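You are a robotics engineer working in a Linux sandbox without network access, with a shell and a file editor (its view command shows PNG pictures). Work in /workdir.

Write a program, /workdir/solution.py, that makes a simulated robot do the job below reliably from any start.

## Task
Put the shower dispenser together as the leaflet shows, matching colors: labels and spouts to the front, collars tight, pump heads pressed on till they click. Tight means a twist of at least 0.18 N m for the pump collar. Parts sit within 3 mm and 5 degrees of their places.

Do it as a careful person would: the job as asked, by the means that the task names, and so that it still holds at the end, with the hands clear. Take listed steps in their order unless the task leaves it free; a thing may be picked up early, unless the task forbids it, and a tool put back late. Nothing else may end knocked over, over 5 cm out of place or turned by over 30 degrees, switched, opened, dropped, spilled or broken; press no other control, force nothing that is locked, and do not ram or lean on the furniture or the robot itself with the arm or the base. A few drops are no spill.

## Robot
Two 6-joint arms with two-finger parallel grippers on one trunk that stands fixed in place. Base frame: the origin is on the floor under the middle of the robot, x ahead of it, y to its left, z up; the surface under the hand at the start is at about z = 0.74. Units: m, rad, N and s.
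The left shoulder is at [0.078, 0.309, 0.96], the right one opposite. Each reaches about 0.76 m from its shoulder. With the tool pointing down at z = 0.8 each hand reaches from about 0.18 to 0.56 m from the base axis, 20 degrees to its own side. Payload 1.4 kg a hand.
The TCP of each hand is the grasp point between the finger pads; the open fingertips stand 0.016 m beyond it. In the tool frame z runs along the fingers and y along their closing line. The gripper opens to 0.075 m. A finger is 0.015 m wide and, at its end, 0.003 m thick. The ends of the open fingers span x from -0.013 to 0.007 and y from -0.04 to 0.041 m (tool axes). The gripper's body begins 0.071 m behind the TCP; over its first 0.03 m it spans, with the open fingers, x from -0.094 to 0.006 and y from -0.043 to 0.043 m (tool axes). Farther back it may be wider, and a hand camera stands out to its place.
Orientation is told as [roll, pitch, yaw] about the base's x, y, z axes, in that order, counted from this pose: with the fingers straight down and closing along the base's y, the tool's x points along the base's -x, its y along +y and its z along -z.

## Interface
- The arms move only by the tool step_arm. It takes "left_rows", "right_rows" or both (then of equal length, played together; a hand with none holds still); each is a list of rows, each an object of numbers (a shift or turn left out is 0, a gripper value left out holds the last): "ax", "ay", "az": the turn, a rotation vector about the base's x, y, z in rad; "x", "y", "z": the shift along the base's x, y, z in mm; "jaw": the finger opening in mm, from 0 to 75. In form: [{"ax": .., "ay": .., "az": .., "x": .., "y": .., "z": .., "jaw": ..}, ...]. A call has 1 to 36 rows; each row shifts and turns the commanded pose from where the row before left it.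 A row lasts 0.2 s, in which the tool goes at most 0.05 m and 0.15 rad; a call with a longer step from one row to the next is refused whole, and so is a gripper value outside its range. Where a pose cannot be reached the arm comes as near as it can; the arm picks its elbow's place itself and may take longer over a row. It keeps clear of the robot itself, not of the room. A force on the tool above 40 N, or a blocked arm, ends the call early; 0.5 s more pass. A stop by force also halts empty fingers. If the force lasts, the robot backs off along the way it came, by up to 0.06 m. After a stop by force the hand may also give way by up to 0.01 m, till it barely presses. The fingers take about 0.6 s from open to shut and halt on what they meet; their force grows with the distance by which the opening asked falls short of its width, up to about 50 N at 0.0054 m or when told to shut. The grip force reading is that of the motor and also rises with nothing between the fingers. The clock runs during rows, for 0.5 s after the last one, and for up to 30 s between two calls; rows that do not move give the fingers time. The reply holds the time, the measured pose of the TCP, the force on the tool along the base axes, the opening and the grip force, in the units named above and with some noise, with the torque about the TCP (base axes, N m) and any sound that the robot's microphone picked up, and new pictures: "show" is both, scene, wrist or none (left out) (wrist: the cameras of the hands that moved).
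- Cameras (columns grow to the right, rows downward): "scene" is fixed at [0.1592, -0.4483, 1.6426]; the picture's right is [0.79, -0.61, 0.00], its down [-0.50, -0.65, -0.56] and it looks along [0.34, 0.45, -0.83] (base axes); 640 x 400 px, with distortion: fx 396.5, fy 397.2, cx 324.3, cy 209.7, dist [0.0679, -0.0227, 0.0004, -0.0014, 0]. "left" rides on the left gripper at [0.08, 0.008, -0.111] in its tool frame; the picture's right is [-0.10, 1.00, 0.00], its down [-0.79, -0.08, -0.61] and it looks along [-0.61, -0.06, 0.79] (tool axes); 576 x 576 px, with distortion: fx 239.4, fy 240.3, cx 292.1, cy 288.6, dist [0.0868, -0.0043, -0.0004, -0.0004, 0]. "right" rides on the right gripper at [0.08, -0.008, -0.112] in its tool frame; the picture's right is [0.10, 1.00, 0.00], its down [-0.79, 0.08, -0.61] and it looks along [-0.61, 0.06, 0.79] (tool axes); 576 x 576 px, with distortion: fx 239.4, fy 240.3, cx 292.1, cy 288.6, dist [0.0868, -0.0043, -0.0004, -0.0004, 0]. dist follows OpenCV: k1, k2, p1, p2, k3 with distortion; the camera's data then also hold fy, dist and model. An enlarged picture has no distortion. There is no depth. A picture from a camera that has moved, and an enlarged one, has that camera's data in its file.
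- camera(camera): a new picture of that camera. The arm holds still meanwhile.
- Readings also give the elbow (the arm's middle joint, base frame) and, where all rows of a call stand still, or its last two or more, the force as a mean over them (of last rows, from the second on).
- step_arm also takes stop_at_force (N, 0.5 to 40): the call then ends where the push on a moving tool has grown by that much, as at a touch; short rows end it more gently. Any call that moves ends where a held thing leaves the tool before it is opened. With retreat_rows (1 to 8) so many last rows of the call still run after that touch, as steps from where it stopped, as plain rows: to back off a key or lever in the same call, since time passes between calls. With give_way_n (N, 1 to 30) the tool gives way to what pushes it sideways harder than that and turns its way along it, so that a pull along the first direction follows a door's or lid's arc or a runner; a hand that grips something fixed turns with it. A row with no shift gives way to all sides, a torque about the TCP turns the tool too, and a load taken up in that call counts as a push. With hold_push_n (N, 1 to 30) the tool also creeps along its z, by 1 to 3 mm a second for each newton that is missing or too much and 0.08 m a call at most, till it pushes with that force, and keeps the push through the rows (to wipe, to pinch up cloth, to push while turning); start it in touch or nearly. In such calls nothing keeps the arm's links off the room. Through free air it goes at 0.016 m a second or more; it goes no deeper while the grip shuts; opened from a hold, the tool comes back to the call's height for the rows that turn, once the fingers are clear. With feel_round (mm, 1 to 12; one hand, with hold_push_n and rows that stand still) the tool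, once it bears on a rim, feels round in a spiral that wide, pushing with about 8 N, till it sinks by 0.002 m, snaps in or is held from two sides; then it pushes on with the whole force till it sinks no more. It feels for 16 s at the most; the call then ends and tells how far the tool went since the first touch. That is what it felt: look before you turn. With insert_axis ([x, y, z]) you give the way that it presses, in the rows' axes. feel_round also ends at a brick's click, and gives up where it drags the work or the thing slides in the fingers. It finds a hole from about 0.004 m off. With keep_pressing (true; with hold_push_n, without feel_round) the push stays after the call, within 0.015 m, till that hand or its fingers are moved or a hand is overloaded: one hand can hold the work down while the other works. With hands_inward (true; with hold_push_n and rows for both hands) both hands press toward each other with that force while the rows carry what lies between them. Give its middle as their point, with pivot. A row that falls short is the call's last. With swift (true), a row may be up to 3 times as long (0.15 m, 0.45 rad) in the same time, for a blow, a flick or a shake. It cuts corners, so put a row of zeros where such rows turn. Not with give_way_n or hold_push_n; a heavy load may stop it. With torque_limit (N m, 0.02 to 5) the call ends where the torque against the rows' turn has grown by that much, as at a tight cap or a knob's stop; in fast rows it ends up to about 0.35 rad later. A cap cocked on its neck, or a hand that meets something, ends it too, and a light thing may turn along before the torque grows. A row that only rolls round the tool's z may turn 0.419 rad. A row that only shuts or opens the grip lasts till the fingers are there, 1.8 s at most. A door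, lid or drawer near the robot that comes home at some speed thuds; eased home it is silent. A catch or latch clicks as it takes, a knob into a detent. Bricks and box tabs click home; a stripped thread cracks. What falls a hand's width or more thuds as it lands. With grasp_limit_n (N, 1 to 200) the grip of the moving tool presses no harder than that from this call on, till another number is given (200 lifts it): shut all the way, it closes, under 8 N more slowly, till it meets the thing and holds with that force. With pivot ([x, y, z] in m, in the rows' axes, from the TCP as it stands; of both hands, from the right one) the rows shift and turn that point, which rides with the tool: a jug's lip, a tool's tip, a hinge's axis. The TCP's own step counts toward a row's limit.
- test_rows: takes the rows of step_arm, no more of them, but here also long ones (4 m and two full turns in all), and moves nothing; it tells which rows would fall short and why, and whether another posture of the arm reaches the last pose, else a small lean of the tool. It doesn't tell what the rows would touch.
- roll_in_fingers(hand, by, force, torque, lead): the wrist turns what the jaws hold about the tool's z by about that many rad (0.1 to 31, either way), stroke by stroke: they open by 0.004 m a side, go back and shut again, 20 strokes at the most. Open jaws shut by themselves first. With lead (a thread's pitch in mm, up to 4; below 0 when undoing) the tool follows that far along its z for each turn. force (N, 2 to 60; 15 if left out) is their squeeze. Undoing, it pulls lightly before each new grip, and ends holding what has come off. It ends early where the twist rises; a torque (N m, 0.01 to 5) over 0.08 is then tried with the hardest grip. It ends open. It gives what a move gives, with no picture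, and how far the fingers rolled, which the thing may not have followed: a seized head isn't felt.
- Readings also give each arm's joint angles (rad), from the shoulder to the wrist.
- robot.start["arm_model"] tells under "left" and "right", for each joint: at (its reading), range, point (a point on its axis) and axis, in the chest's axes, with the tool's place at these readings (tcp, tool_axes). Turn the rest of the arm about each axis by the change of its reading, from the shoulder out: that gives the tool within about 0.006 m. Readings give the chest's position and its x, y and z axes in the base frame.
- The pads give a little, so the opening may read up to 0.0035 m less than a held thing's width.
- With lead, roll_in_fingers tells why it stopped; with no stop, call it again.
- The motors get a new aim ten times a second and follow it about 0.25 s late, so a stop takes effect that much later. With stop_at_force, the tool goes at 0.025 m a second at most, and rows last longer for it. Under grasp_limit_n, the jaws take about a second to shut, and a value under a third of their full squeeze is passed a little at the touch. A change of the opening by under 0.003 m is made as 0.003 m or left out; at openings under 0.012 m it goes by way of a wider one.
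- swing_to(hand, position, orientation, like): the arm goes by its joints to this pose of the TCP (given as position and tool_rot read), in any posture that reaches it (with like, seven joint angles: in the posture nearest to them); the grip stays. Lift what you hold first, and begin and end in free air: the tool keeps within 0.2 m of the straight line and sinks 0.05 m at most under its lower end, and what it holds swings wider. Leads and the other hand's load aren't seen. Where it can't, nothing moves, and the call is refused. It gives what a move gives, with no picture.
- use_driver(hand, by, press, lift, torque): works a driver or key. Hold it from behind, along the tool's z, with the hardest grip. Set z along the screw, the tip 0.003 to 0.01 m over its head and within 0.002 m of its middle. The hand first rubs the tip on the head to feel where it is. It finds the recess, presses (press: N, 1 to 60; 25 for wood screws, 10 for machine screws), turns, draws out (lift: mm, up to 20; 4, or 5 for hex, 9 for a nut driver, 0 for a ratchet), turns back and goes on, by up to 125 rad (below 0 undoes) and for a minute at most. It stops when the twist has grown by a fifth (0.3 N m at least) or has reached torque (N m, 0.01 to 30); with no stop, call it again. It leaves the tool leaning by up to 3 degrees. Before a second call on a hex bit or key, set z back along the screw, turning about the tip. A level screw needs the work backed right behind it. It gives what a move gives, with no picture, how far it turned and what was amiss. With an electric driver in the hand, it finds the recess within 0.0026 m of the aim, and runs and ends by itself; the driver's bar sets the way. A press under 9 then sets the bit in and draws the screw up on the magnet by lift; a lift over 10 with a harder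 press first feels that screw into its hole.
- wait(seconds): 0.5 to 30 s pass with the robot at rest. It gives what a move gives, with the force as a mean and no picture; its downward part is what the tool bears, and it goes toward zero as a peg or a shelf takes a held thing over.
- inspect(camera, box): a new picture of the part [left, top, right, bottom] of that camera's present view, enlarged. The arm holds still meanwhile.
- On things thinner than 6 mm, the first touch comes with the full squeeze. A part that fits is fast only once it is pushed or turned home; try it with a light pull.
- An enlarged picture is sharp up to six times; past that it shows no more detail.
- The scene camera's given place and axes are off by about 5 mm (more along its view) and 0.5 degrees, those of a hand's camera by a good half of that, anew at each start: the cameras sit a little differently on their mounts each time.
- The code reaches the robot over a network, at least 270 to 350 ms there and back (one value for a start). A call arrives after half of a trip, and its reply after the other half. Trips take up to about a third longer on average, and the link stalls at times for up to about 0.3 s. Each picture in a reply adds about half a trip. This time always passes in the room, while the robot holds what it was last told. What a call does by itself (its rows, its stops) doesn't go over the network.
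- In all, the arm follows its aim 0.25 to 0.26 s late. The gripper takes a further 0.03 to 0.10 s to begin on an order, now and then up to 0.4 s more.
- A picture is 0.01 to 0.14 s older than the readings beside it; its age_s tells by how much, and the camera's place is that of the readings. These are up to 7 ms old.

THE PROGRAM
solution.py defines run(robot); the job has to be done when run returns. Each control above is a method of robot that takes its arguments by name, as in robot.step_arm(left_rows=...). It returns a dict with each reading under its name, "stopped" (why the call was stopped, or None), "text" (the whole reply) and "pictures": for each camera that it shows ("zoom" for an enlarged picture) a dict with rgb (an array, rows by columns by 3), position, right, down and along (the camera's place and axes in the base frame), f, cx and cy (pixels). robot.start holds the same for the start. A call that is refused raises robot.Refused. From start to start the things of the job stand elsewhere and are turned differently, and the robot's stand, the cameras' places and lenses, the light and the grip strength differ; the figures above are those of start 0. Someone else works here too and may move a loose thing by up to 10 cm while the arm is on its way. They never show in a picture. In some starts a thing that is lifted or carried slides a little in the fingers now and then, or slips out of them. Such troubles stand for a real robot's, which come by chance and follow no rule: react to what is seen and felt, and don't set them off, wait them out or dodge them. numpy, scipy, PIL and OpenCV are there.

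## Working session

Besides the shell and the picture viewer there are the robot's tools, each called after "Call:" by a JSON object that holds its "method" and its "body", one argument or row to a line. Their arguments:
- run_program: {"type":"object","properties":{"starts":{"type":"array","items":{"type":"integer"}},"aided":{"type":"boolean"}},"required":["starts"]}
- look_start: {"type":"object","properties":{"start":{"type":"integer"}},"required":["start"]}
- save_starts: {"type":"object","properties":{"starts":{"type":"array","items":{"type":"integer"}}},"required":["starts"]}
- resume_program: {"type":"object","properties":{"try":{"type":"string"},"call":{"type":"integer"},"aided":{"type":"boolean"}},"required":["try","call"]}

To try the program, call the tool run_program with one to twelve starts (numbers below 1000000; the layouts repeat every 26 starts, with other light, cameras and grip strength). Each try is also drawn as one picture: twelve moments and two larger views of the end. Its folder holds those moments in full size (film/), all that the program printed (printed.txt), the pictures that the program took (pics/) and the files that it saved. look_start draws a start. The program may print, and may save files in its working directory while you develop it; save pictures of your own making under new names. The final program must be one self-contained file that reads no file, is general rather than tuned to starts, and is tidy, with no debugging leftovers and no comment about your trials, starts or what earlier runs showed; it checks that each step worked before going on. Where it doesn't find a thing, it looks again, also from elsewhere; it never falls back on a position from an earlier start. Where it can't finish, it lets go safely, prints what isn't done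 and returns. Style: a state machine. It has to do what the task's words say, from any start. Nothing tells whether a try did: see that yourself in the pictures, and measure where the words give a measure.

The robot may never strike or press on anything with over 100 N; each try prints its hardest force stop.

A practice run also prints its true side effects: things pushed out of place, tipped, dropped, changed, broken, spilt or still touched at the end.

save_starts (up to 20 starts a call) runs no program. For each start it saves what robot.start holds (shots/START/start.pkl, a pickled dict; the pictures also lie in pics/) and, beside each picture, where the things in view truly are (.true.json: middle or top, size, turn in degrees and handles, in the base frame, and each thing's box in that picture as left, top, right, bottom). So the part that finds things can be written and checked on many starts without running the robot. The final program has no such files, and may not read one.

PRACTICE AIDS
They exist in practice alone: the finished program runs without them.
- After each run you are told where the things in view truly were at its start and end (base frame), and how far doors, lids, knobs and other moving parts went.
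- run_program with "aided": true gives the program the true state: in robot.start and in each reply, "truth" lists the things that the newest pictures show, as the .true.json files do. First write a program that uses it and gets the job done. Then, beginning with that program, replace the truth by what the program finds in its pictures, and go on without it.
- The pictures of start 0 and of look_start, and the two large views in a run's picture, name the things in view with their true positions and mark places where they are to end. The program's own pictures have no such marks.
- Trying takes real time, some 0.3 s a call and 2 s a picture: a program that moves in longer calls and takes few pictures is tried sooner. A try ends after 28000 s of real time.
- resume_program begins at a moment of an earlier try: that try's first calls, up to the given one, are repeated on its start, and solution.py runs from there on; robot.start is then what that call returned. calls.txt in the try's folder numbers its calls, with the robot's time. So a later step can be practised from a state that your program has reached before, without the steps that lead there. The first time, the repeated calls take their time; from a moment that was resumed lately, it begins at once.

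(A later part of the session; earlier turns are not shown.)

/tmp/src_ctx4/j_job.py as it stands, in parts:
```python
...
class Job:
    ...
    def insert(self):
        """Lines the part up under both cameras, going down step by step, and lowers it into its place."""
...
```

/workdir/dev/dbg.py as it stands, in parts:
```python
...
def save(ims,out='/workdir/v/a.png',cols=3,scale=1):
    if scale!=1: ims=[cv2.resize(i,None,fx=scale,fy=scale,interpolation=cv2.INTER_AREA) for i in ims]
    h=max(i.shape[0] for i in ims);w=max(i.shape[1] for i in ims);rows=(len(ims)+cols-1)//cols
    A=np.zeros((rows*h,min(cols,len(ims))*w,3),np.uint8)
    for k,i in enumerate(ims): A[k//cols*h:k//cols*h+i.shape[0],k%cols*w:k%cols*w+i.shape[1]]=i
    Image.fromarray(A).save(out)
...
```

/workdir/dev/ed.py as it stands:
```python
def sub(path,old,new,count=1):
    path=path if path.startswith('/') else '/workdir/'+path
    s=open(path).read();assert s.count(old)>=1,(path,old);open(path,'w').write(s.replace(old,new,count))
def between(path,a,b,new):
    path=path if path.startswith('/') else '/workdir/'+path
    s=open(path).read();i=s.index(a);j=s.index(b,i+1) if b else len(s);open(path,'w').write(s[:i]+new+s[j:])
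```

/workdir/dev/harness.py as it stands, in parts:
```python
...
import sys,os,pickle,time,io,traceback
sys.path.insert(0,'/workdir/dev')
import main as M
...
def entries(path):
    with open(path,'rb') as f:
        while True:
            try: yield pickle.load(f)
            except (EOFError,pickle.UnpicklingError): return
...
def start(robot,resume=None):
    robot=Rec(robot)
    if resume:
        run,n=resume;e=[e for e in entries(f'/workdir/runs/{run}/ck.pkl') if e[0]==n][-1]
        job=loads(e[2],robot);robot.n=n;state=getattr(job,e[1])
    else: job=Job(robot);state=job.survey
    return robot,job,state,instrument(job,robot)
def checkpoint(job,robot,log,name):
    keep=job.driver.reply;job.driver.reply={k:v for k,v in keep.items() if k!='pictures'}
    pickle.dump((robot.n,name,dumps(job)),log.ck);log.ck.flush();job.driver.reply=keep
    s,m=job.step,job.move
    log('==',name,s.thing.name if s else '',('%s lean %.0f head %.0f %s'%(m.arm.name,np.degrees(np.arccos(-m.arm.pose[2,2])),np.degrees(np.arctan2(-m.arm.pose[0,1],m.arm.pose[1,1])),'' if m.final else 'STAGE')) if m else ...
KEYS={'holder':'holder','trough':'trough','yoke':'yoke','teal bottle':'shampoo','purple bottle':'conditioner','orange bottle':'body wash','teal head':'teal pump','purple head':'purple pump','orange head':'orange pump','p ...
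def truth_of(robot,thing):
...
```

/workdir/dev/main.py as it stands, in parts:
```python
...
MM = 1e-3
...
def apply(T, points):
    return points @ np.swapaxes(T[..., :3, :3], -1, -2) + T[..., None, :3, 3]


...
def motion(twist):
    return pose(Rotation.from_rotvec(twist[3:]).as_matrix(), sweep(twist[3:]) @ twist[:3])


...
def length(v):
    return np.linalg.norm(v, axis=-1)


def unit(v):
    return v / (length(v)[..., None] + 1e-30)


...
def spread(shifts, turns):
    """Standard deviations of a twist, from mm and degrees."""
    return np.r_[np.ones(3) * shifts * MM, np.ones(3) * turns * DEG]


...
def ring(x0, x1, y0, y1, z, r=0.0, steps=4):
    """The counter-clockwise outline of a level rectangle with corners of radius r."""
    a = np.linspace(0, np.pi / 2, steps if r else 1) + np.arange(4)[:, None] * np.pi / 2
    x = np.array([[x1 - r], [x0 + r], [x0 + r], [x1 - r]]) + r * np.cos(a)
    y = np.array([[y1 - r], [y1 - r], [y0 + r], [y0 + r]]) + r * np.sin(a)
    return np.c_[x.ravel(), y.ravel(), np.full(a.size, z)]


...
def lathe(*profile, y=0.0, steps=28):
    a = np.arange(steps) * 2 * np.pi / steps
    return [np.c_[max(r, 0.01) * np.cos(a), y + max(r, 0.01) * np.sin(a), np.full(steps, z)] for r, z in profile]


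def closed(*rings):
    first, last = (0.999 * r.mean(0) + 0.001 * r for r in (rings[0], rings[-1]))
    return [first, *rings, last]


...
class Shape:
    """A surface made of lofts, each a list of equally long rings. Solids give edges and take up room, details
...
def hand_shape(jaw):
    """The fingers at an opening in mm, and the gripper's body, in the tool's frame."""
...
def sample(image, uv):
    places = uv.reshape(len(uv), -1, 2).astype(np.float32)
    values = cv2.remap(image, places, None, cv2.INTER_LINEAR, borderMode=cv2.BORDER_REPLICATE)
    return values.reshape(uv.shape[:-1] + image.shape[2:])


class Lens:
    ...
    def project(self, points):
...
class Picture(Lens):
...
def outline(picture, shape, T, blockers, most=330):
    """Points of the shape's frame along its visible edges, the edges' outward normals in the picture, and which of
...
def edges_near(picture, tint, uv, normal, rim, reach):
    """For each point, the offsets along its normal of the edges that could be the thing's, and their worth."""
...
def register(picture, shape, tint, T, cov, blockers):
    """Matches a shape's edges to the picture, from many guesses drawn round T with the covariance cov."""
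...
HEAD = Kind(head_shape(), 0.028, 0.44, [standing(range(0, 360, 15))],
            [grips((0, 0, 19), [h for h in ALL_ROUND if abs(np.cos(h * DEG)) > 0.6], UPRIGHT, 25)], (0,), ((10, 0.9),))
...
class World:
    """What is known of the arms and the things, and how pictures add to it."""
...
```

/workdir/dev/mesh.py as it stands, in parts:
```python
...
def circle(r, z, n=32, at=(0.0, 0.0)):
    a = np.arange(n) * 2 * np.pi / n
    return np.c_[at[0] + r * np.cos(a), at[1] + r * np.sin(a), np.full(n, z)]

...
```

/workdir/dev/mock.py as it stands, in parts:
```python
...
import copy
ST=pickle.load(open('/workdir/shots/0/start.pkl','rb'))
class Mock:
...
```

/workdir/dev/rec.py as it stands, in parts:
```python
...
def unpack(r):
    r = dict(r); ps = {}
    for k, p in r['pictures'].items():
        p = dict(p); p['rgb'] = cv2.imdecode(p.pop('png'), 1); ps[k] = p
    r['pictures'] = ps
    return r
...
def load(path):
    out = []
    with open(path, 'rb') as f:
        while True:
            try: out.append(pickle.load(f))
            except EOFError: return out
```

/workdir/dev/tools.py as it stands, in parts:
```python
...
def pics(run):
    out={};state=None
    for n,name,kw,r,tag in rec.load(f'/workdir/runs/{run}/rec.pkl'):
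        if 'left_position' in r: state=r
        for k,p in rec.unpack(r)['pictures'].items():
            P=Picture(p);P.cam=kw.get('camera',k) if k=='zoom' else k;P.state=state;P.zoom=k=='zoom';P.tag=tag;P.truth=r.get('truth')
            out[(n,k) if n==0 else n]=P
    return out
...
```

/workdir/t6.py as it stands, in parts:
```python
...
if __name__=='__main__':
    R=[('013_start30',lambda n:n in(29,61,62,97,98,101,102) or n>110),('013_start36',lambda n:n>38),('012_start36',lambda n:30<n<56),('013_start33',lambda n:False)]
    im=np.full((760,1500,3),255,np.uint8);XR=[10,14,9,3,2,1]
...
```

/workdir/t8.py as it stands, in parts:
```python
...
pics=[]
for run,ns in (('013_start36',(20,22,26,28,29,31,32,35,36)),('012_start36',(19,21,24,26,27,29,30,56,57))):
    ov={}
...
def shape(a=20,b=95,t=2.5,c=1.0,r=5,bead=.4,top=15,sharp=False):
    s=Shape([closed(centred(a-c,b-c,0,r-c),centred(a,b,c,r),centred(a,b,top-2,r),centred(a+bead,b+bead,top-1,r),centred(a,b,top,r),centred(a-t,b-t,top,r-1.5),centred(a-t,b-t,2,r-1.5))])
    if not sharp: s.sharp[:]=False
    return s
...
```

```bash
cd /workdir && cat > dev/fitshape.py <<'E'
"""fits shape parameters to silhouettes in recorded pictures"""
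import sys;sys.path.insert(0,'/workdir')
from dev.dbg import *
from harness import entries
from scipy.optimize import least_squares
W=World(pickle.load(open('/workdir/shots/0/start.pkl','rb')));S={t.name:t for t in W.things}
def gather(run,names,ns=None,minsup=.35):
    ov={}
    for e in entries(f'/workdir/runs/{run}/ov.pkl'):
        if e[1] in names and e[3]>minsup: ov[e[0],e[1]]=e
    out=[]
    for n,name,kw,r,tag in entries(f'/workdir/runs/{run}/rec.pkl'):
        for nm in names:
            if (n,nm) in ov and r['pictures'] and (ns is None or n in ns):
                p=Picture(list(rec.unpack(r)['pictures'].values())[0],None);_,_,T,sup,poses,hands=ov[n,nm]
                bl=np.vstack([apply(P,S[k].shape.triangles) for k,P in poses.items() if k!=nm]+[apply(P,hand_shape(round(w/MM)).triangles) for P,w in hands])
                out.append(dict(n=n,name=nm,p=p,T=T,bl=bl,truth=r.get('truth'),cam=kw['camera']))
    return out
def edges(o,shape,reach=7,minw=.45):
    p=o['p'];X_,nrm,rim=outline(p,shape,o['T'],o['bl'],most=300);uv=p.project(apply(o['T'],X_))
    off,w=edges_near(p,S[o['name']].tint,uv,nrm,rim,reach);k=rim&(w[:,0]>minw)
    o['uv']=(uv+nrm*off[:,:1])[k];o['X']=X_[k]
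def sdf(p,T,pieces,uv):
    d=[]
    for pc in pieces:
        q=p.project(apply(T,pc));h=q[cv2.convexHull(q.astype(np.float32),returnPoints=False)[:,0]];e=np.roll(h,-1,0)-h;k=length(e)>1e-6;h,e=h[k],e[k]
        nn=unit(e[:,::-1]*[1,-1]);nn*=np.sign(((h-h.mean(0))*nn).sum(1))[:,None];d.append(((uv[:,None]-h)*nn).sum(2).max(1))
    return np.min(d,0)
def fit(obs,make,th0,prior,bias=True):
    th0=np.array(th0,float);m=len(th0)
    def res(x):
        pcs=make(th0+x[:m]);r=[x[:m]/prior]
        for i,o in enumerate(obs):
            T=o['T']@motion(x[m+6*i:m+6*i+6]*spread(1,1));r+=[sdf(o['p'],T,pcs,o['uv'])*T[2,3]/o['p'].f[0]/(.1*MM)*.3,x[m+6*i:m+6*i+6]/8]
        return np.concatenate(r)
    rows=[m]+[len(o['uv'])+6 for o in obs];Sp=np.zeros((sum(rows),m+6*len(obs)),bool);Sp[:,:m]=1;c=np.cumsum(rows)
    for i in range(len(obs)): Sp[c[i]:c[i+1],m+6*i:m+6*i+6]=1
    s=least_squares(res,np.zeros(m+6*len(obs)),loss='cauchy',f_scale=.5,jac_sparsity=Sp,diff_step=None,max_nfev=60,x_scale=1.)
    for i,o in enumerate(obs):
        o['T']=o['T']@motion(s.x[m+6*i:m+6*i+6]*spread(1,1));o['move']=s.x[m+6*i:m+6*i+6];o['res']=s.fun[c[i]:c[i+1]-6]/3
    return th0+s.x[:m]
def show(obs,make,th,**k):
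    ims=[]
    for o in obs:
        im=np.uint8(255*(o['p'].rgb/255)**.7).copy()
        for pc in make(th):
            q=o['p'].project(apply(o['T'],pc));cv2.polylines(im,[cv2.convexHull(np.int32(q*16))],True,(0,255,0),1,cv2.LINE_AA,4)
        for q,r in zip(o['uv'],o['res']): cv2.circle(im,(int(q[0]*16),int(q[1]*16)),14,(255,0,0) if r>.15 else (0,0,255) if r<-.15 else (255,255,0),-1,cv2.LINE_AA,4)
        ims.append(im)
    save(ims,**k)
E
cat > /tmp/a.py <<'E'
import sys;sys.path.insert(0,'/workdir')
from dev.fitshape import *
obs=gather('014_start30',['purple head'],[170,172,176,178,179,181,182,196,197])
def rounded(r,z,c): return [(r-c+c*np.cos(a),z-c+c*np.sin(a)) for a in np.linspace(0,np.pi/2,5)]
def lofts(t):
    r0,r1,z1,z2,h,c,L,w,za,zb,cs=t
    return lathe((r0,0),(r0,z1),steps=60),lathe((r0,z1),(r1,z2),*rounded(r1,h,c),steps=60),[ring(-w+k,w-k,za+k,zb-k,x,max(cs-k,.1))[:,[2,0,1]] for x,k in((-L,cs),(-L+.3*cs,.3*cs),(-L+cs,0),(-5,0))]
make=lambda t:[np.vstack(l)*MM for l in lofts(t)]
th=[11,12.5,12,13.5,23,1.5,45.5,4,15.5,22.5,1.2];shape=HEAD.shape
for it in range(3):
    for o in obs: edges(o,shape,8 if it==0 else 5)
    th=fit(obs,make,th,np.array([1,.02,2,2,1,1,1,1,1,1,1]));print(th)
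    a,b,c=lofts(th);shape=Shape([closed(*a,*b[1:]),closed(*c)])
    for o in obs: print(o['n'],len(o['uv']),o['move'],np.median(abs(o['res'])).round(3),o['T'][:3,3]*1e3)
show([o for o in obs if o['n'] in(172,176,178,182)],make,th,cols=2)
E
time python3 /tmp/a.py
```

```text
[11.01 12.34 11.98 13.55 23.01  1.47 46.54  3.89 15.56 22.58  1.63]
170 303 [ 0.17  0.04 -0.1   0.05  0.05 -0.16] 0.125 [ -3.46 -58.11 157.43]
172 311 [ 0.06  0.01  0.02 -0.03 -0.18 -0.18] 0.055 [ -2.78 -32.36 150.41]
176 205 [ 0.04  0.11  0.01 -0.04 -0.15  0.03] 0.05 [ -2.75 -27.43 147.08]
178 207 [ 0.    0.09  0.07 -0.05 -0.11 -0.01] 0.066 [ -2.7  -27.5  147.67]
179 198 [ 0.07 -0.11 -0.28  0.    0.26 -0.08] 0.055 [  -7.7  -137.82  310.64]
181 224 [-0.01  0.07  0.08 -0.02 -0.13  0.  ] 0.058 [ -2.96 -27.45 147.85]
182 186 [ 0.1  -0.09  0.02  0.04 -0.09  0.01] 0.03 [  -6.37 -142.55  307.11]
196 233 [-0.04  0.18  0.06 -0.02 -0.08  0.08] 0.094 [ -3.1  -27.58 148.72]
197 174 [ 0.11 -0.1   0.01  0.01 -0.06 -0.01] 0.067 [  -5.89 -150.83  313.02]
[11.05 12.34 11.95 13.6  23.09  1.4  46.66  3.92 15.54 22.61  1.76]
170 298 [ 0.1  -0.08 -0.07  0.05  0.   -0.13] 0.127 [ -3.48 -58.14 157.57]
172 300 [ 0.05 -0.07 -0.01 -0.03  0.02 -0.12] 0.033 [ -2.8  -32.35 150.49]
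176 200 [ 0.    0.08  0.08 -0.05 -0.05  0.03] 0.048 [ -2.68 -27.37 147.02]
178 186 [-0.02  0.06  0.07 -0.04 -0.02 -0.02] 0.044 [ -2.66 -27.45 147.6 ]
179 199 [ 0.04 -0.   -0.01 -0.03  0.01  0.01] 0.044 [  -7.73 -137.83  310.66]
181 212 [-0.01  0.09  0.07 -0.03 -0.02  0.01] 0.044 [ -2.89 -27.4  147.78]
182 184 [ 0.05 -0.02  0.03  0.02 -0.03 -0.01] 0.028 [  -6.42 -142.52  307.12]
196 220 [-0.04  0.11  0.09 -0.03 -0.02  0.01] 0.079 [ -3.03 -27.53 148.6 ]
197 172 [ 0.04 -0.03  0.04  0.01 -0.05 -0.02] 0.042 [  -5.94 -150.8   313.02]
[11.07 12.34 11.92 13.65 23.15  1.35 46.7   3.94 15.55 22.63  1.8 ]
170 302 [ 0.06 -0.06 -0.06  0.05  0.03 -0.05] 0.131 [ -3.49 -58.17 157.66]
172 303 [ 0.03 -0.06 -0.02 -0.02  0.02 -0.07] 0.036 [ -2.83 -32.35 150.55]
176 198 [-0.01  0.05  0.04 -0.04 -0.02  0.02] 0.046 [ -2.64 -27.34 146.97]
178 189 [-0.03  0.06  0.05 -0.04 -0.02 -0.02] 0.036 [ -2.63 -27.43 147.53]
179 199 [ 0.04  0.   -0.01 -0.02  0.    0.04] 0.044 [  -7.76 -137.84  310.69]
181 210 [-0.02  0.07  0.05 -0.02 -0.02  0.01] 0.036 [ -2.84 -27.37 147.71]
182 185 [ 0.03 -0.01  0.01  0.02 -0.03 -0.01] 0.027 [  -6.45 -142.51  307.13]
196 219 [-0.05  0.09  0.07 -0.03 -0.02 -0.  ] 0.068 [ -2.98 -27.49 148.5 ]
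197 171 [ 0.02 -0.01  0.02  0.01 -0.03 -0.01] 0.041 [  -5.97 -150.78  313.01]
real	0m33.310s
user	0m33.615s
sys	0m0.159s
```

View /workdir/v/a.png

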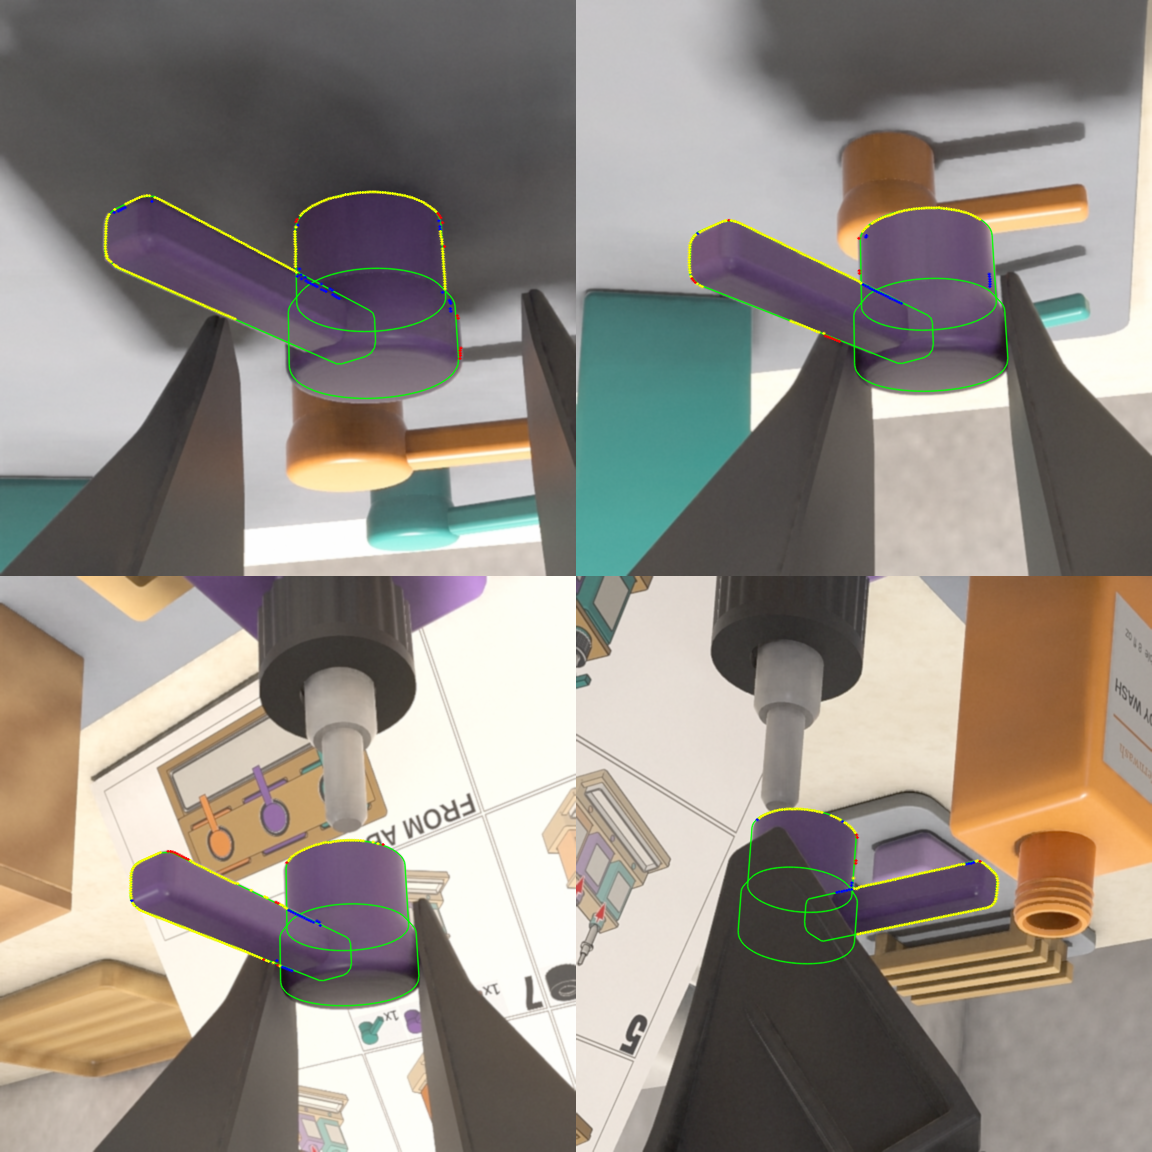

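```bash
cd /workdir && cat > /tmp/e.py <<'E'
import sys;sys.path.insert(0,'/workdir/dev')
from ed import *
between('dev/fitshape.py','def edges(','def sdf(','''def edges(o,shape,reach=7,minw=.3):
    p=o['p'];X_,nrm,rim=outline(p,shape,o['T'],o['bl'],most=300);uv=p.project(apply(o['T'],X_))
    st=np.arange(-reach-1,reach+2);al=nrm[:,::-1]*[-1,1]
    c=sample(np.sqrt(p.rgb+5),uv[:,None,None]+nrm[:,None,None]*st[:,None,None]+al[:,None,None]*np.arange(-2,3.)[:,None]).mean(2)
    g=length(c[:,2:]-c[:,:-2]);k=np.argmax(g[:,1:-1],1)+1;i=np.arange(len(k));a,b,d=g[i,k-1],g[i,k],g[i,k+1]
    off=st[1:-1][k]+np.clip(.5*(a-d)/np.minimum(a-2*b+d,-1e-9),-.5,.5);ok=rim&(b>minw)&(b>=a)&(b>=d)
    o['uv']=(uv+nrm*off[:,None])[ok];o['X']=X_[ok]
def extra(run,n,nm):
    e=[e for e in entries(f'/workdir/runs/{run}/ov.pkl') if e[0]==n][-1];r=[x for x in entries(f'/workdir/runs/{run}/rec.pkl') if x[0]==n][0]
    p=Picture(list(rec.unpack(r[3])['pictures'].values())[0],None);poses,hands=e[4:]
    bl=np.vstack([apply(P,S[k].shape.triangles) for k,P in poses.items() if k!=nm]+[apply(P,hand_shape(round(w/MM)).triangles) for P,w in hands])
    m=register(p,S[nm].shape,S[nm].tint,poses[nm],np.diag(spread(4,[2,2,4])**2),bl)
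    return dict(n=n,name=nm,p=p,T=m.T,bl=bl,cam=r[2]['camera'])
''')
between('dev/fitshape.py','def fit(','def show(','''def fit(obs,make,th0,prior,scale=.15,its=8,mean=None):
    th=np.array(th0,float);m=len(th);mean=th.copy() if mean is None else np.array(mean,float);U=spread(1,1)
    for o in obs: o['move']=np.zeros(6)
    def res(o,pcs,T): return sdf(o['p'],T,pcs,o['uv'])*o['T'][2,3]/o['p'].f[0]/MM
    for it in range(its):
        pcs=make(th);pert=[make(th+.02*e) for e in np.eye(m)];N=m+6*len(obs);H=np.zeros((N,N));g=np.zeros(N)
        H[:m,:m]=np.diag(1/prior**2);g[:m]=(mean-th)/prior**2
        for i,o in enumerate(obs):
            r=o['res']=res(o,pcs,o['T']);J=np.stack([res(o,q,o['T'])-r for q in pert]+[res(o,pcs,o['T']@motion(.02*e*U))-r for e in np.eye(6)],1)/.02
            w=1/(1+(r/scale)**2)/.3**2;ix=np.r_[:m,m+6*i:m+6*i+6];H[np.ix_(ix,ix)]+=(J.T*w)@J;g[ix]-=(w*r)@J
            H[ix[m:],ix[m:]]+=1/10**2;g[ix[m:]]-=o['move']/10**2
        x=np.linalg.solve(H,g);th+=x[:m]
        for i,o in enumerate(obs): d=x[m+6*i:m+6*i+6];o['T']=o['T']@motion(d*U);o['move']+=d
    return th
''')
E
python3 /tmp/e.py; cat > /tmp/a.py <<'E'
import sys;sys.path.insert(0,'/workdir')
from dev.fitshape import *
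obs=gather('014_start30',['purple head'],[170,172,176,178,179,181,182,196,197])+[extra('014_start30',n,k) for n,k in((170,'orange head'),(172,'orange head'),(170,'teal head'))]
def rounded(r,z,c): return [(r-c+c*np.cos(a),z-c+c*np.sin(a)) for a in np.linspace(0,np.pi/2,5)]
def lofts(t):
    r0,r1,z1,z2,h,c,L,w,za,zb,cs,c0=t
    return lathe((r0-c0,0),(r0,c0),(r0,z1),steps=60),lathe((r0,z1),(r1,z2),*rounded(r1,h,c),steps=60),[ring(-w+k,w-k,za+k,zb-k,x,max(cs-k,.1))[:,[2,0,1]] for x,k in((-L,cs),(-L+.3*cs,.3*cs),(-L+cs,0),(-5,0))]
make=lambda t:[np.vstack(l)*MM for l in lofts(t)]
th=t0=[11,12.5,12,13.5,23,1.5,45.5,4,15.5,22.5,1.2,.3];shape=HEAD.shape
for it in range(4):
    for o in obs: edges(o,shape,[9,7,4,3][it])
    th=fit(obs,make,th,np.array([1,1,2,2,1,1,.02,1,1,1,1,.3]),[.5,.3,.15,.1][it],mean=t0);print(th)
    a,b,c=lofts(th);shape=Shape([closed(*a,*b[1:]),closed(*c)])
for o in obs: print(o['n'],len(o['uv']),o['move'],np.median(abs(o['res'])).round(3),o['T'][:3,3]*1e3)
pickle.dump({(o['n'],o['name']):o['T'] for o in obs},open('/tmp/headT.pkl','wb'))
show([obs[k] for k in(1,3,6,10)],make,th,cols=2)
E
time python3 /tmp/a.py
```

```text
[10.63 11.99 10.01 16.02 22.67  1.14 45.5   3.85 15.14 21.84  1.58 -0.3 ]
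[10.79 12.24 10.82 16.25 22.79  1.5  45.5   3.87 15.18 21.93  1.67 -0.07]
[10.82 12.25 11.83 15.8  22.79  1.58 45.5   3.88 15.18 21.93  1.69 -0.06]
[10.86 12.27 12.03 15.83 22.74  1.54 45.5   3.88 15.2  21.92  1.69 -0.03]
170 186 [-0.09  0.01  0.08 -0.27 -0.02  0.04] 0.03 [ -3.55 -56.14 152.63]
172 226 [-0.07 -0.02  0.05 -0.22 -0.01 -0.03] 0.056 [ -2.84 -30.85 144.43]
176 189 [-0.04  0.05  0.04 -0.04 -0.03 -0.  ] 0.028 [ -2.82 -26.26 142.78]
178 341 [-0.04  0.02  0.04 -0.11 -0.02  0.  ] 0.024 [ -2.81 -26.31 143.09]
179 207 [-0.09 -0.09  0.06  0.15 -0.02 -0.  ] 0.017 [  -7.41 -134.95  304.67]
181 337 [-0.03  0.02  0.03 -0.12 -0.03  0.02] 0.028 [ -2.78 -26.32 143.07]
182 191 [ 2.97  3.46 -3.63 -5.34  0.16  0.37] 0.04 [  -6.03 -138.73  300.18]
196 343 [-0.03  0.01  0.04 -0.16 -0.03  0.03] 0.038 [ -2.76 -26.3  143.06]
197 204 [ 0.04  0.08 -0.    0.36 -0.05 -0.11] 0.029 [  -5.6  -146.72  305.45]
170 213 [ 0.05  0.25 -0.07  0.43 -0.12 -0.31] 0.024 [ -9.12 -40.39 207.11]
172 200 [ 0.04  0.2  -0.04  0.39 -0.1  -0.4 ] 0.02 [ -8.11 -14.91 198.45]
170 150 [ 0.17  0.41 -0.11  0.27 -0.08 -0.05] 0.029 [  4.85 -20.29 279.59]
real	0m10.252s
user	0m10.798s
sys	0m0.212s
```

View /workdir/v/a.png

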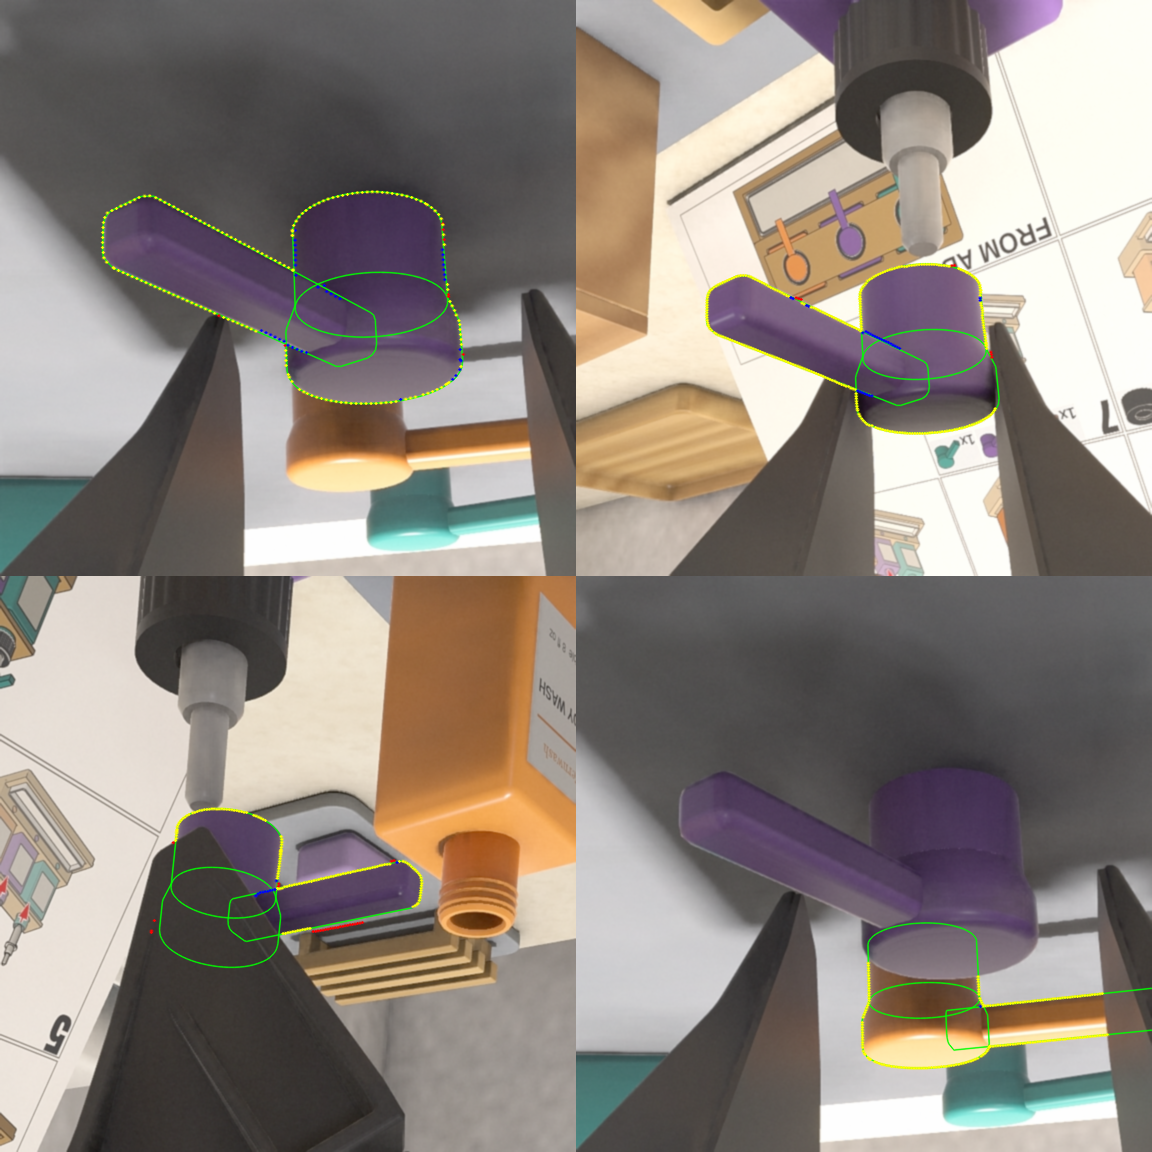

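```bash
cd /workdir && cat > /tmp/a.py <<'E'
import sys;sys.path.insert(0,'/workdir')
from dev.fitshape import *
C=['collar 1','collar 2','collar 3']
obs=gather('014_start30',C,[178,179,181,190],.5)
for run in('013_start33','013_start36'):
    o=[o for o in gather(run,C,None,.45) if o['T'][2,3]<.2 and o['p'].f[0]>500];obs+=o[::max(1,len(o)//6)]
def lofts(t):
    r,h,c,c0=t
    return [lathe((r-c0,0),(r,c0),(r,h-c),(r-c,h),steps=60)]
make=lambda t:[np.vstack(l)*MM for l in lofts(t)]
th=t0=[15.5,18,.2,.2];shape=Shape([closed(*lofts(th)[0])])
for it in range(3):
    for o in obs: edges(o,shape,[7,4,3][it])
    th=fit(obs,make,th,np.array([1,.01,.5,.5]),[.3,.15,.1][it],mean=t0);print(th)
    shape=Shape([closed(*lofts(th)[0])])
    if it==0: print([round(o['move'][:3]@o['T'][2,:3],1) for o in obs])
for o in obs: print(o['n'],len(o['uv']),o['move'],np.median(abs(o['res'])).round(3),o['T'][:3,3]*1e3)
show(obs[::len(obs)//6][:6],make,th,cols=3,scale=.75)
E
time python3 /tmp/a.py
```

```text
[15.73 18.   -0.16  0.49]
[np.float64(3.6), np.float64(-1.5), np.float64(3.0), np.float64(2.9)]
[15.77 18.   -0.08  0.26]
[15.79 18.   -0.05  0.26]
178 293 [-0.08  0.1   0.09 -0.14 -0.06 -0.13] 0.252 [ -5.4  -82.85 166.31]
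179 265 [ 0.08  0.05 -0.04  0.04 -0.03  0.27] 0.066 [  -8.49 -194.53  302.83]
181 304 [-0.1   0.06  0.08 -0.09  0.16  0.1 ] 0.243 [ -4.49 -77.83 166.88]
190 341 [-0.09  0.06  0.06  0.2   0.33 -0.8 ] 0.212 [-10.9  -75.53 168.29]Traceback (most recent call last):
  File "/tmp/a.py", line 18, in <module>
    show(obs[::len(obs)//6][:6],make,th,cols=3,scale=.75)
         ~~~^^^^^^^^^^^^^^^
ValueError: slice step cannot be zero

real	0m1.027s
user	0m1.361s
sys	0m0.060s
```

View /workdir/v/a.png

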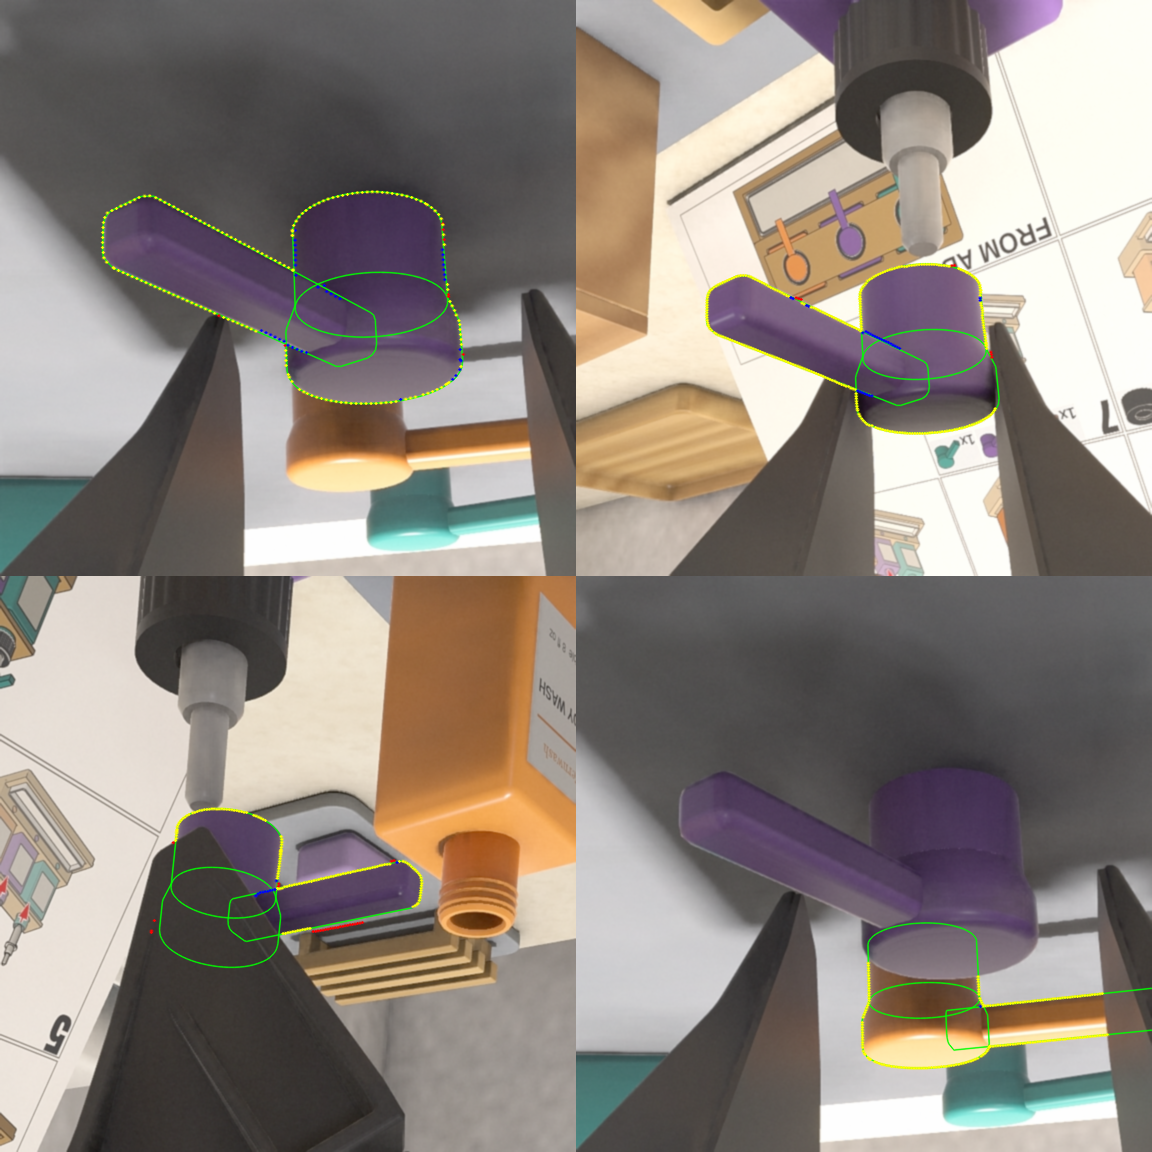

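```bash
cd /workdir && python3 - <<'E'
import sys;sys.path.insert(0,'/workdir')
from dev.fitshape import *
import collections
for run in('013_start30','013_start33','013_start36'):
    L=list(entries(f'runs/{run}/ov.pkl'));print(run,collections.Counter(e[1] for e in L))
    print([(e[0],e[1][:2],round(e[3],2),round(e[2][2,3],2)) for e in L if e[1][:3] in('col',) and e[2][2,3]<.22 and e[3]>.4][::2].__repr__().replace('np.float64',''))
E
```

```text
013_start30 Counter({'purple bottle': 59, 'pump 2': 31, 'collar 2': 31, 'holder': 11, 'purple head': 6, 'trough': 2, 'orange bottle': 1, 'orange head': 1, 'rack': 1})
[(67, 'co', (0.68), (0.15)), (74, 'co', (0.72), (0.15)), (79, 'co', (0.73), (0.15)), (86, 'co', (0.73), (0.15)), (93, 'co', (0.72), (0.15))]
013_start33 Counter({'purple bottle': 7, 'holder': 4, 'teal bottle': 4, 'orange head': 4, 'teal head': 3, 'orange bottle': 3, 'trough': 2, 'purple head': 1})
[]
013_start36 Counter({'trough': 16, 'holder': 9, 'teal bottle': 4, 'orange head': 4, 'purple bottle': 3, 'teal head': 3, 'orange bottle': 3, 'purple head': 1})
[]
```

```bash
cd /workdir && cat > /tmp/a.py <<'E'
import sys;sys.path.insert(0,'/workdir')
from dev.fitshape import *
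C=['collar 1','collar 2','collar 3']
obs=gather('014_start30',C,[178,179,181,190],.5)+gather('013_start30',C,None,.5)[:12]
def lofts(t):
    r,h,c,c0=t
    return [lathe((r-c0,0),(r,c0),(r,h-c),(r-c,h),steps=60)]
make=lambda t:[np.vstack(l)*MM for l in lofts(t)]
th=t0=[15.5,18,.2,.2];shape=Shape([closed(*lofts(th)[0])])
for it in range(3):
    for o in obs: edges(o,shape,[7,4,3][it])
    obs=[o for o in obs if len(o['uv'])>30]
    th=fit(obs,make,th,np.array([1,.01,.5,.5]),[.3,.15,.1][it],mean=t0);print(th)
    shape=Shape([closed(*lofts(th)[0])])
    if it==0: print(np.array([o['move'][:3]@o['T'][2,:3] for o in obs]))
for o in obs: print(o['n'],len(o['uv']),o['move'],np.median(abs(o['res'])).round(3),o['T'][:3,3]*1e3)
show([obs[k] for k in(0,1,4,7)],make,th,cols=2)
E
time python3 /tmp/a.py
```

```text
[15.65 18.    0.27  0.39]
[ 1.67 -4.7   1.07  1.03 -0.43 -1.4  -1.31 -0.99 -3.2  -2.52 -3.41 -2.16 -3.7  -2.39 -3.5  -2.37]
[15.78 18.    0.18  0.33]
[15.81 18.    0.16  0.31]
178 142 [ 0.08 -0.09 -0.14  0.12  0.02 -0.57] 0.034 [ -5.38 -82.55 165.87]
179 137 [ 0.42  0.33 -0.32 -0.03  0.07  0.12] 0.01 [  -8.48 -194.01  302.17]
181 145 [ 0.07 -0.11 -0.16  0.14  0.28  1.1 ] 0.026 [ -4.49 -77.52 166.41]
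190 187 [-0.01 -0.04 -0.11  0.37  0.44  0.16] 0.053 [-10.88 -75.22 167.76]
67 293 [ 0.19  0.04 -0.07  0.04  0.03 -0.76] 0.02 [ -0.46 -52.09 148.11]
69 356 [ 0.31  0.08 -0.07  0.02 -0.05 -0.73] 0.021 [ -1.28 -29.31 147.59]
74 295 [ 0.34  0.06 -0.06  0.01 -0.08  0.23] 0.039 [  0.12 -25.62 144.47]
76 138 [ 0.61  0.05 -0.1  -0.03 -0.13  2.52] 0.074 [  0.17 -26.26 145.55]
77 112 [ 0.27 -0.52 -0.14 -0.02 -0.02  1.03] 0.029 [  8.06 -89.03 289.63]
79 170 [ 0.17  0.05 -0.02  0.02 -0.04  0.31] 0.029 [  0.11 -25.72 145.15]
80 121 [ 0.2  -0.51 -0.14 -0.12 -0.06  0.23] 0.025 [   4.75 -103.7   289.71]
83 180 [ 0.29  0.06 -0.05  0.03 -0.07 -0.51] 0.026 [  0.11 -25.73 145.23]
84 127 [ 0.2  -0.47 -0.2   0.14  0.01 -0.18] 0.027 [   4.81 -106.79  288.79]
86 203 [ 0.25  0.06 -0.04  0.04 -0.04 -0.05] 0.028 [  0.13 -25.72 145.06]
87 146 [ 0.19 -0.49 -0.22  0.03  0.02  0.41] 0.019 [   2.8  -127.11  286.05]
89 214 [ 0.31  0.06 -0.05  0.02 -0.07  0.94] 0.026 [  0.12 -25.7  144.92]
real	0m3.045s
user	0m3.068s
sys	0m0.193s
```

View /workdir/v/a.png

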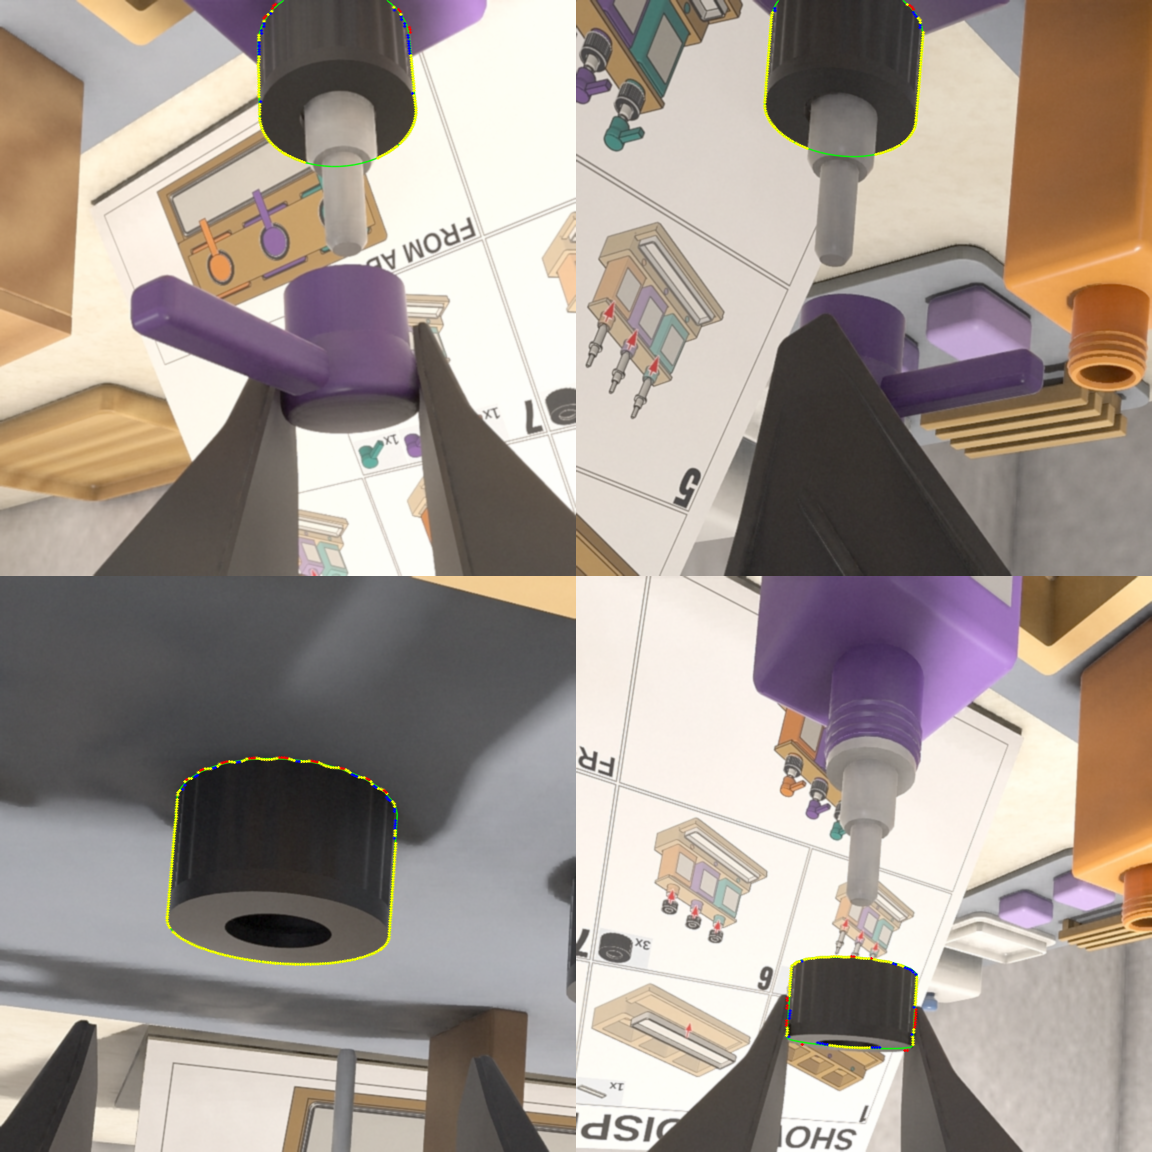

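```bash
cd /workdir && cat > /tmp/a.py <<'E'
import sys;sys.path.insert(0,'/workdir')
from dev.fitshape import *
C=['pump 2']
obs=gather('014_start30',C,[178,179,181,190],.5)+gather('013_start30',C,None,.4)
def lofts(t):
    rt,z1,z2,rb,zf,rf,zf2,ru,zu,cu,rs,cs,rs2=t
    return [lathe((rt*.5,0),(rt,2.5),(rt,z1),steps=40),lathe((rt,z1),(rb,z2),(rb,zf),steps=40),lathe((rf,zf),(rf,zf2),steps=40),lathe((ru,zf2),(ru,zu-cu),(ru-cu,zu),steps=40),lathe((rs2,zu),(rs,144-cs),(rs-cs,144),steps=40)]
make=lambda t:[np.vstack(l)*MM for l in lofts(t)]
th=t0=[2.5,68,78,7.1,108,11.5,111,7,126,1,4,1.1,4];shape=PUMP.shape
for it in range(3):
    for o in obs: edges(o,shape,[6,4,3][it])
    obs=[o for o in obs if len(o['uv'])>60]
    th=fit(obs,make,th,np.array([.5,3,3,.5,.02,.5,1,.5,1,.5,.5,.5,.5]),[.3,.15,.1][it],mean=t0);print(th)
    shape=Shape(lofts(th))
    if it==0: print(np.array([o['move'][:3]@o['T'][2,:3] for o in obs]))
for o in obs: print(o['n'],o['cam'],len(o['uv']),np.median(abs(o['res'])).round(3),round(o['T'][2,3]*1e3),end=' | ')
show([obs[k] for k in(0,5,8,11,12,20)],make,th,cols=3,scale=.8)
E
time python3 /tmp/a.py
```

```text
[  2.45  67.3   77.03   6.98 108.    11.38 110.63   6.94 124.76   0.95   3.89   1.48   3.98]
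[ -9.36 -24.44 -13.84 -21.2    0.54   0.8   -0.06  -0.4   -3.88  -0.47   0.82  -1.12  -0.12  -1.03  -3.98  -1.12  -4.25  -2.92  -4.65  -0.35  -0.65  -0.87  -8.62  -0.16  -8.71  -0.77  -0.08  -1.53
   3.55 -18.17   3.43  -6.92]
[  2.43  66.93  76.89   7.06 108.    11.4  109.59   6.91 124.43   0.46   3.89   1.28   3.96]
[  2.42  66.87  76.86   7.07 108.    11.43 109.04   6.9  124.48   0.29   3.9    1.13   3.96]
178 left 131 0.069 178 | 179 right 125 0.022 271 | 181 left 113 0.056 173 | 190 left 106 0.052 170 | 36 right 274 0.031 143 | 38 right 342 0.029 143 | 42 right 324 0.052 148 | 44 right 282 0.042 147 | 45 left 167 0.05 293 | 47 right 280 0.038 147 | 48 left 169 0.051 292 | 51 right 276 0.038 148 | 52 left 169 0.053 282 | 55 right 173 0.035 147 | 56 left 109 0.054 283 | 58 right 167 0.037 147 | 59 left 110 0.054 282 | 64 right 85 0.03 145 | 65 left 83 0.128 283 | 76 right 118 0.033 145 | 77 left 117 0.076 276 | 79 right 124 0.038 146 | 80 left 124 0.059 265 | 83 right 118 0.035 143 | 84 left 118 0.064 262 | 86 right 70 0.088 151 | 89 right 78 0.051 149 | 93 right 98 0.022 141 | 99 right 140 0.017 152 | 103 right 133 0.021 150 | 
real	0m20.722s
user	0m21.198s
sys	0m0.310s
```

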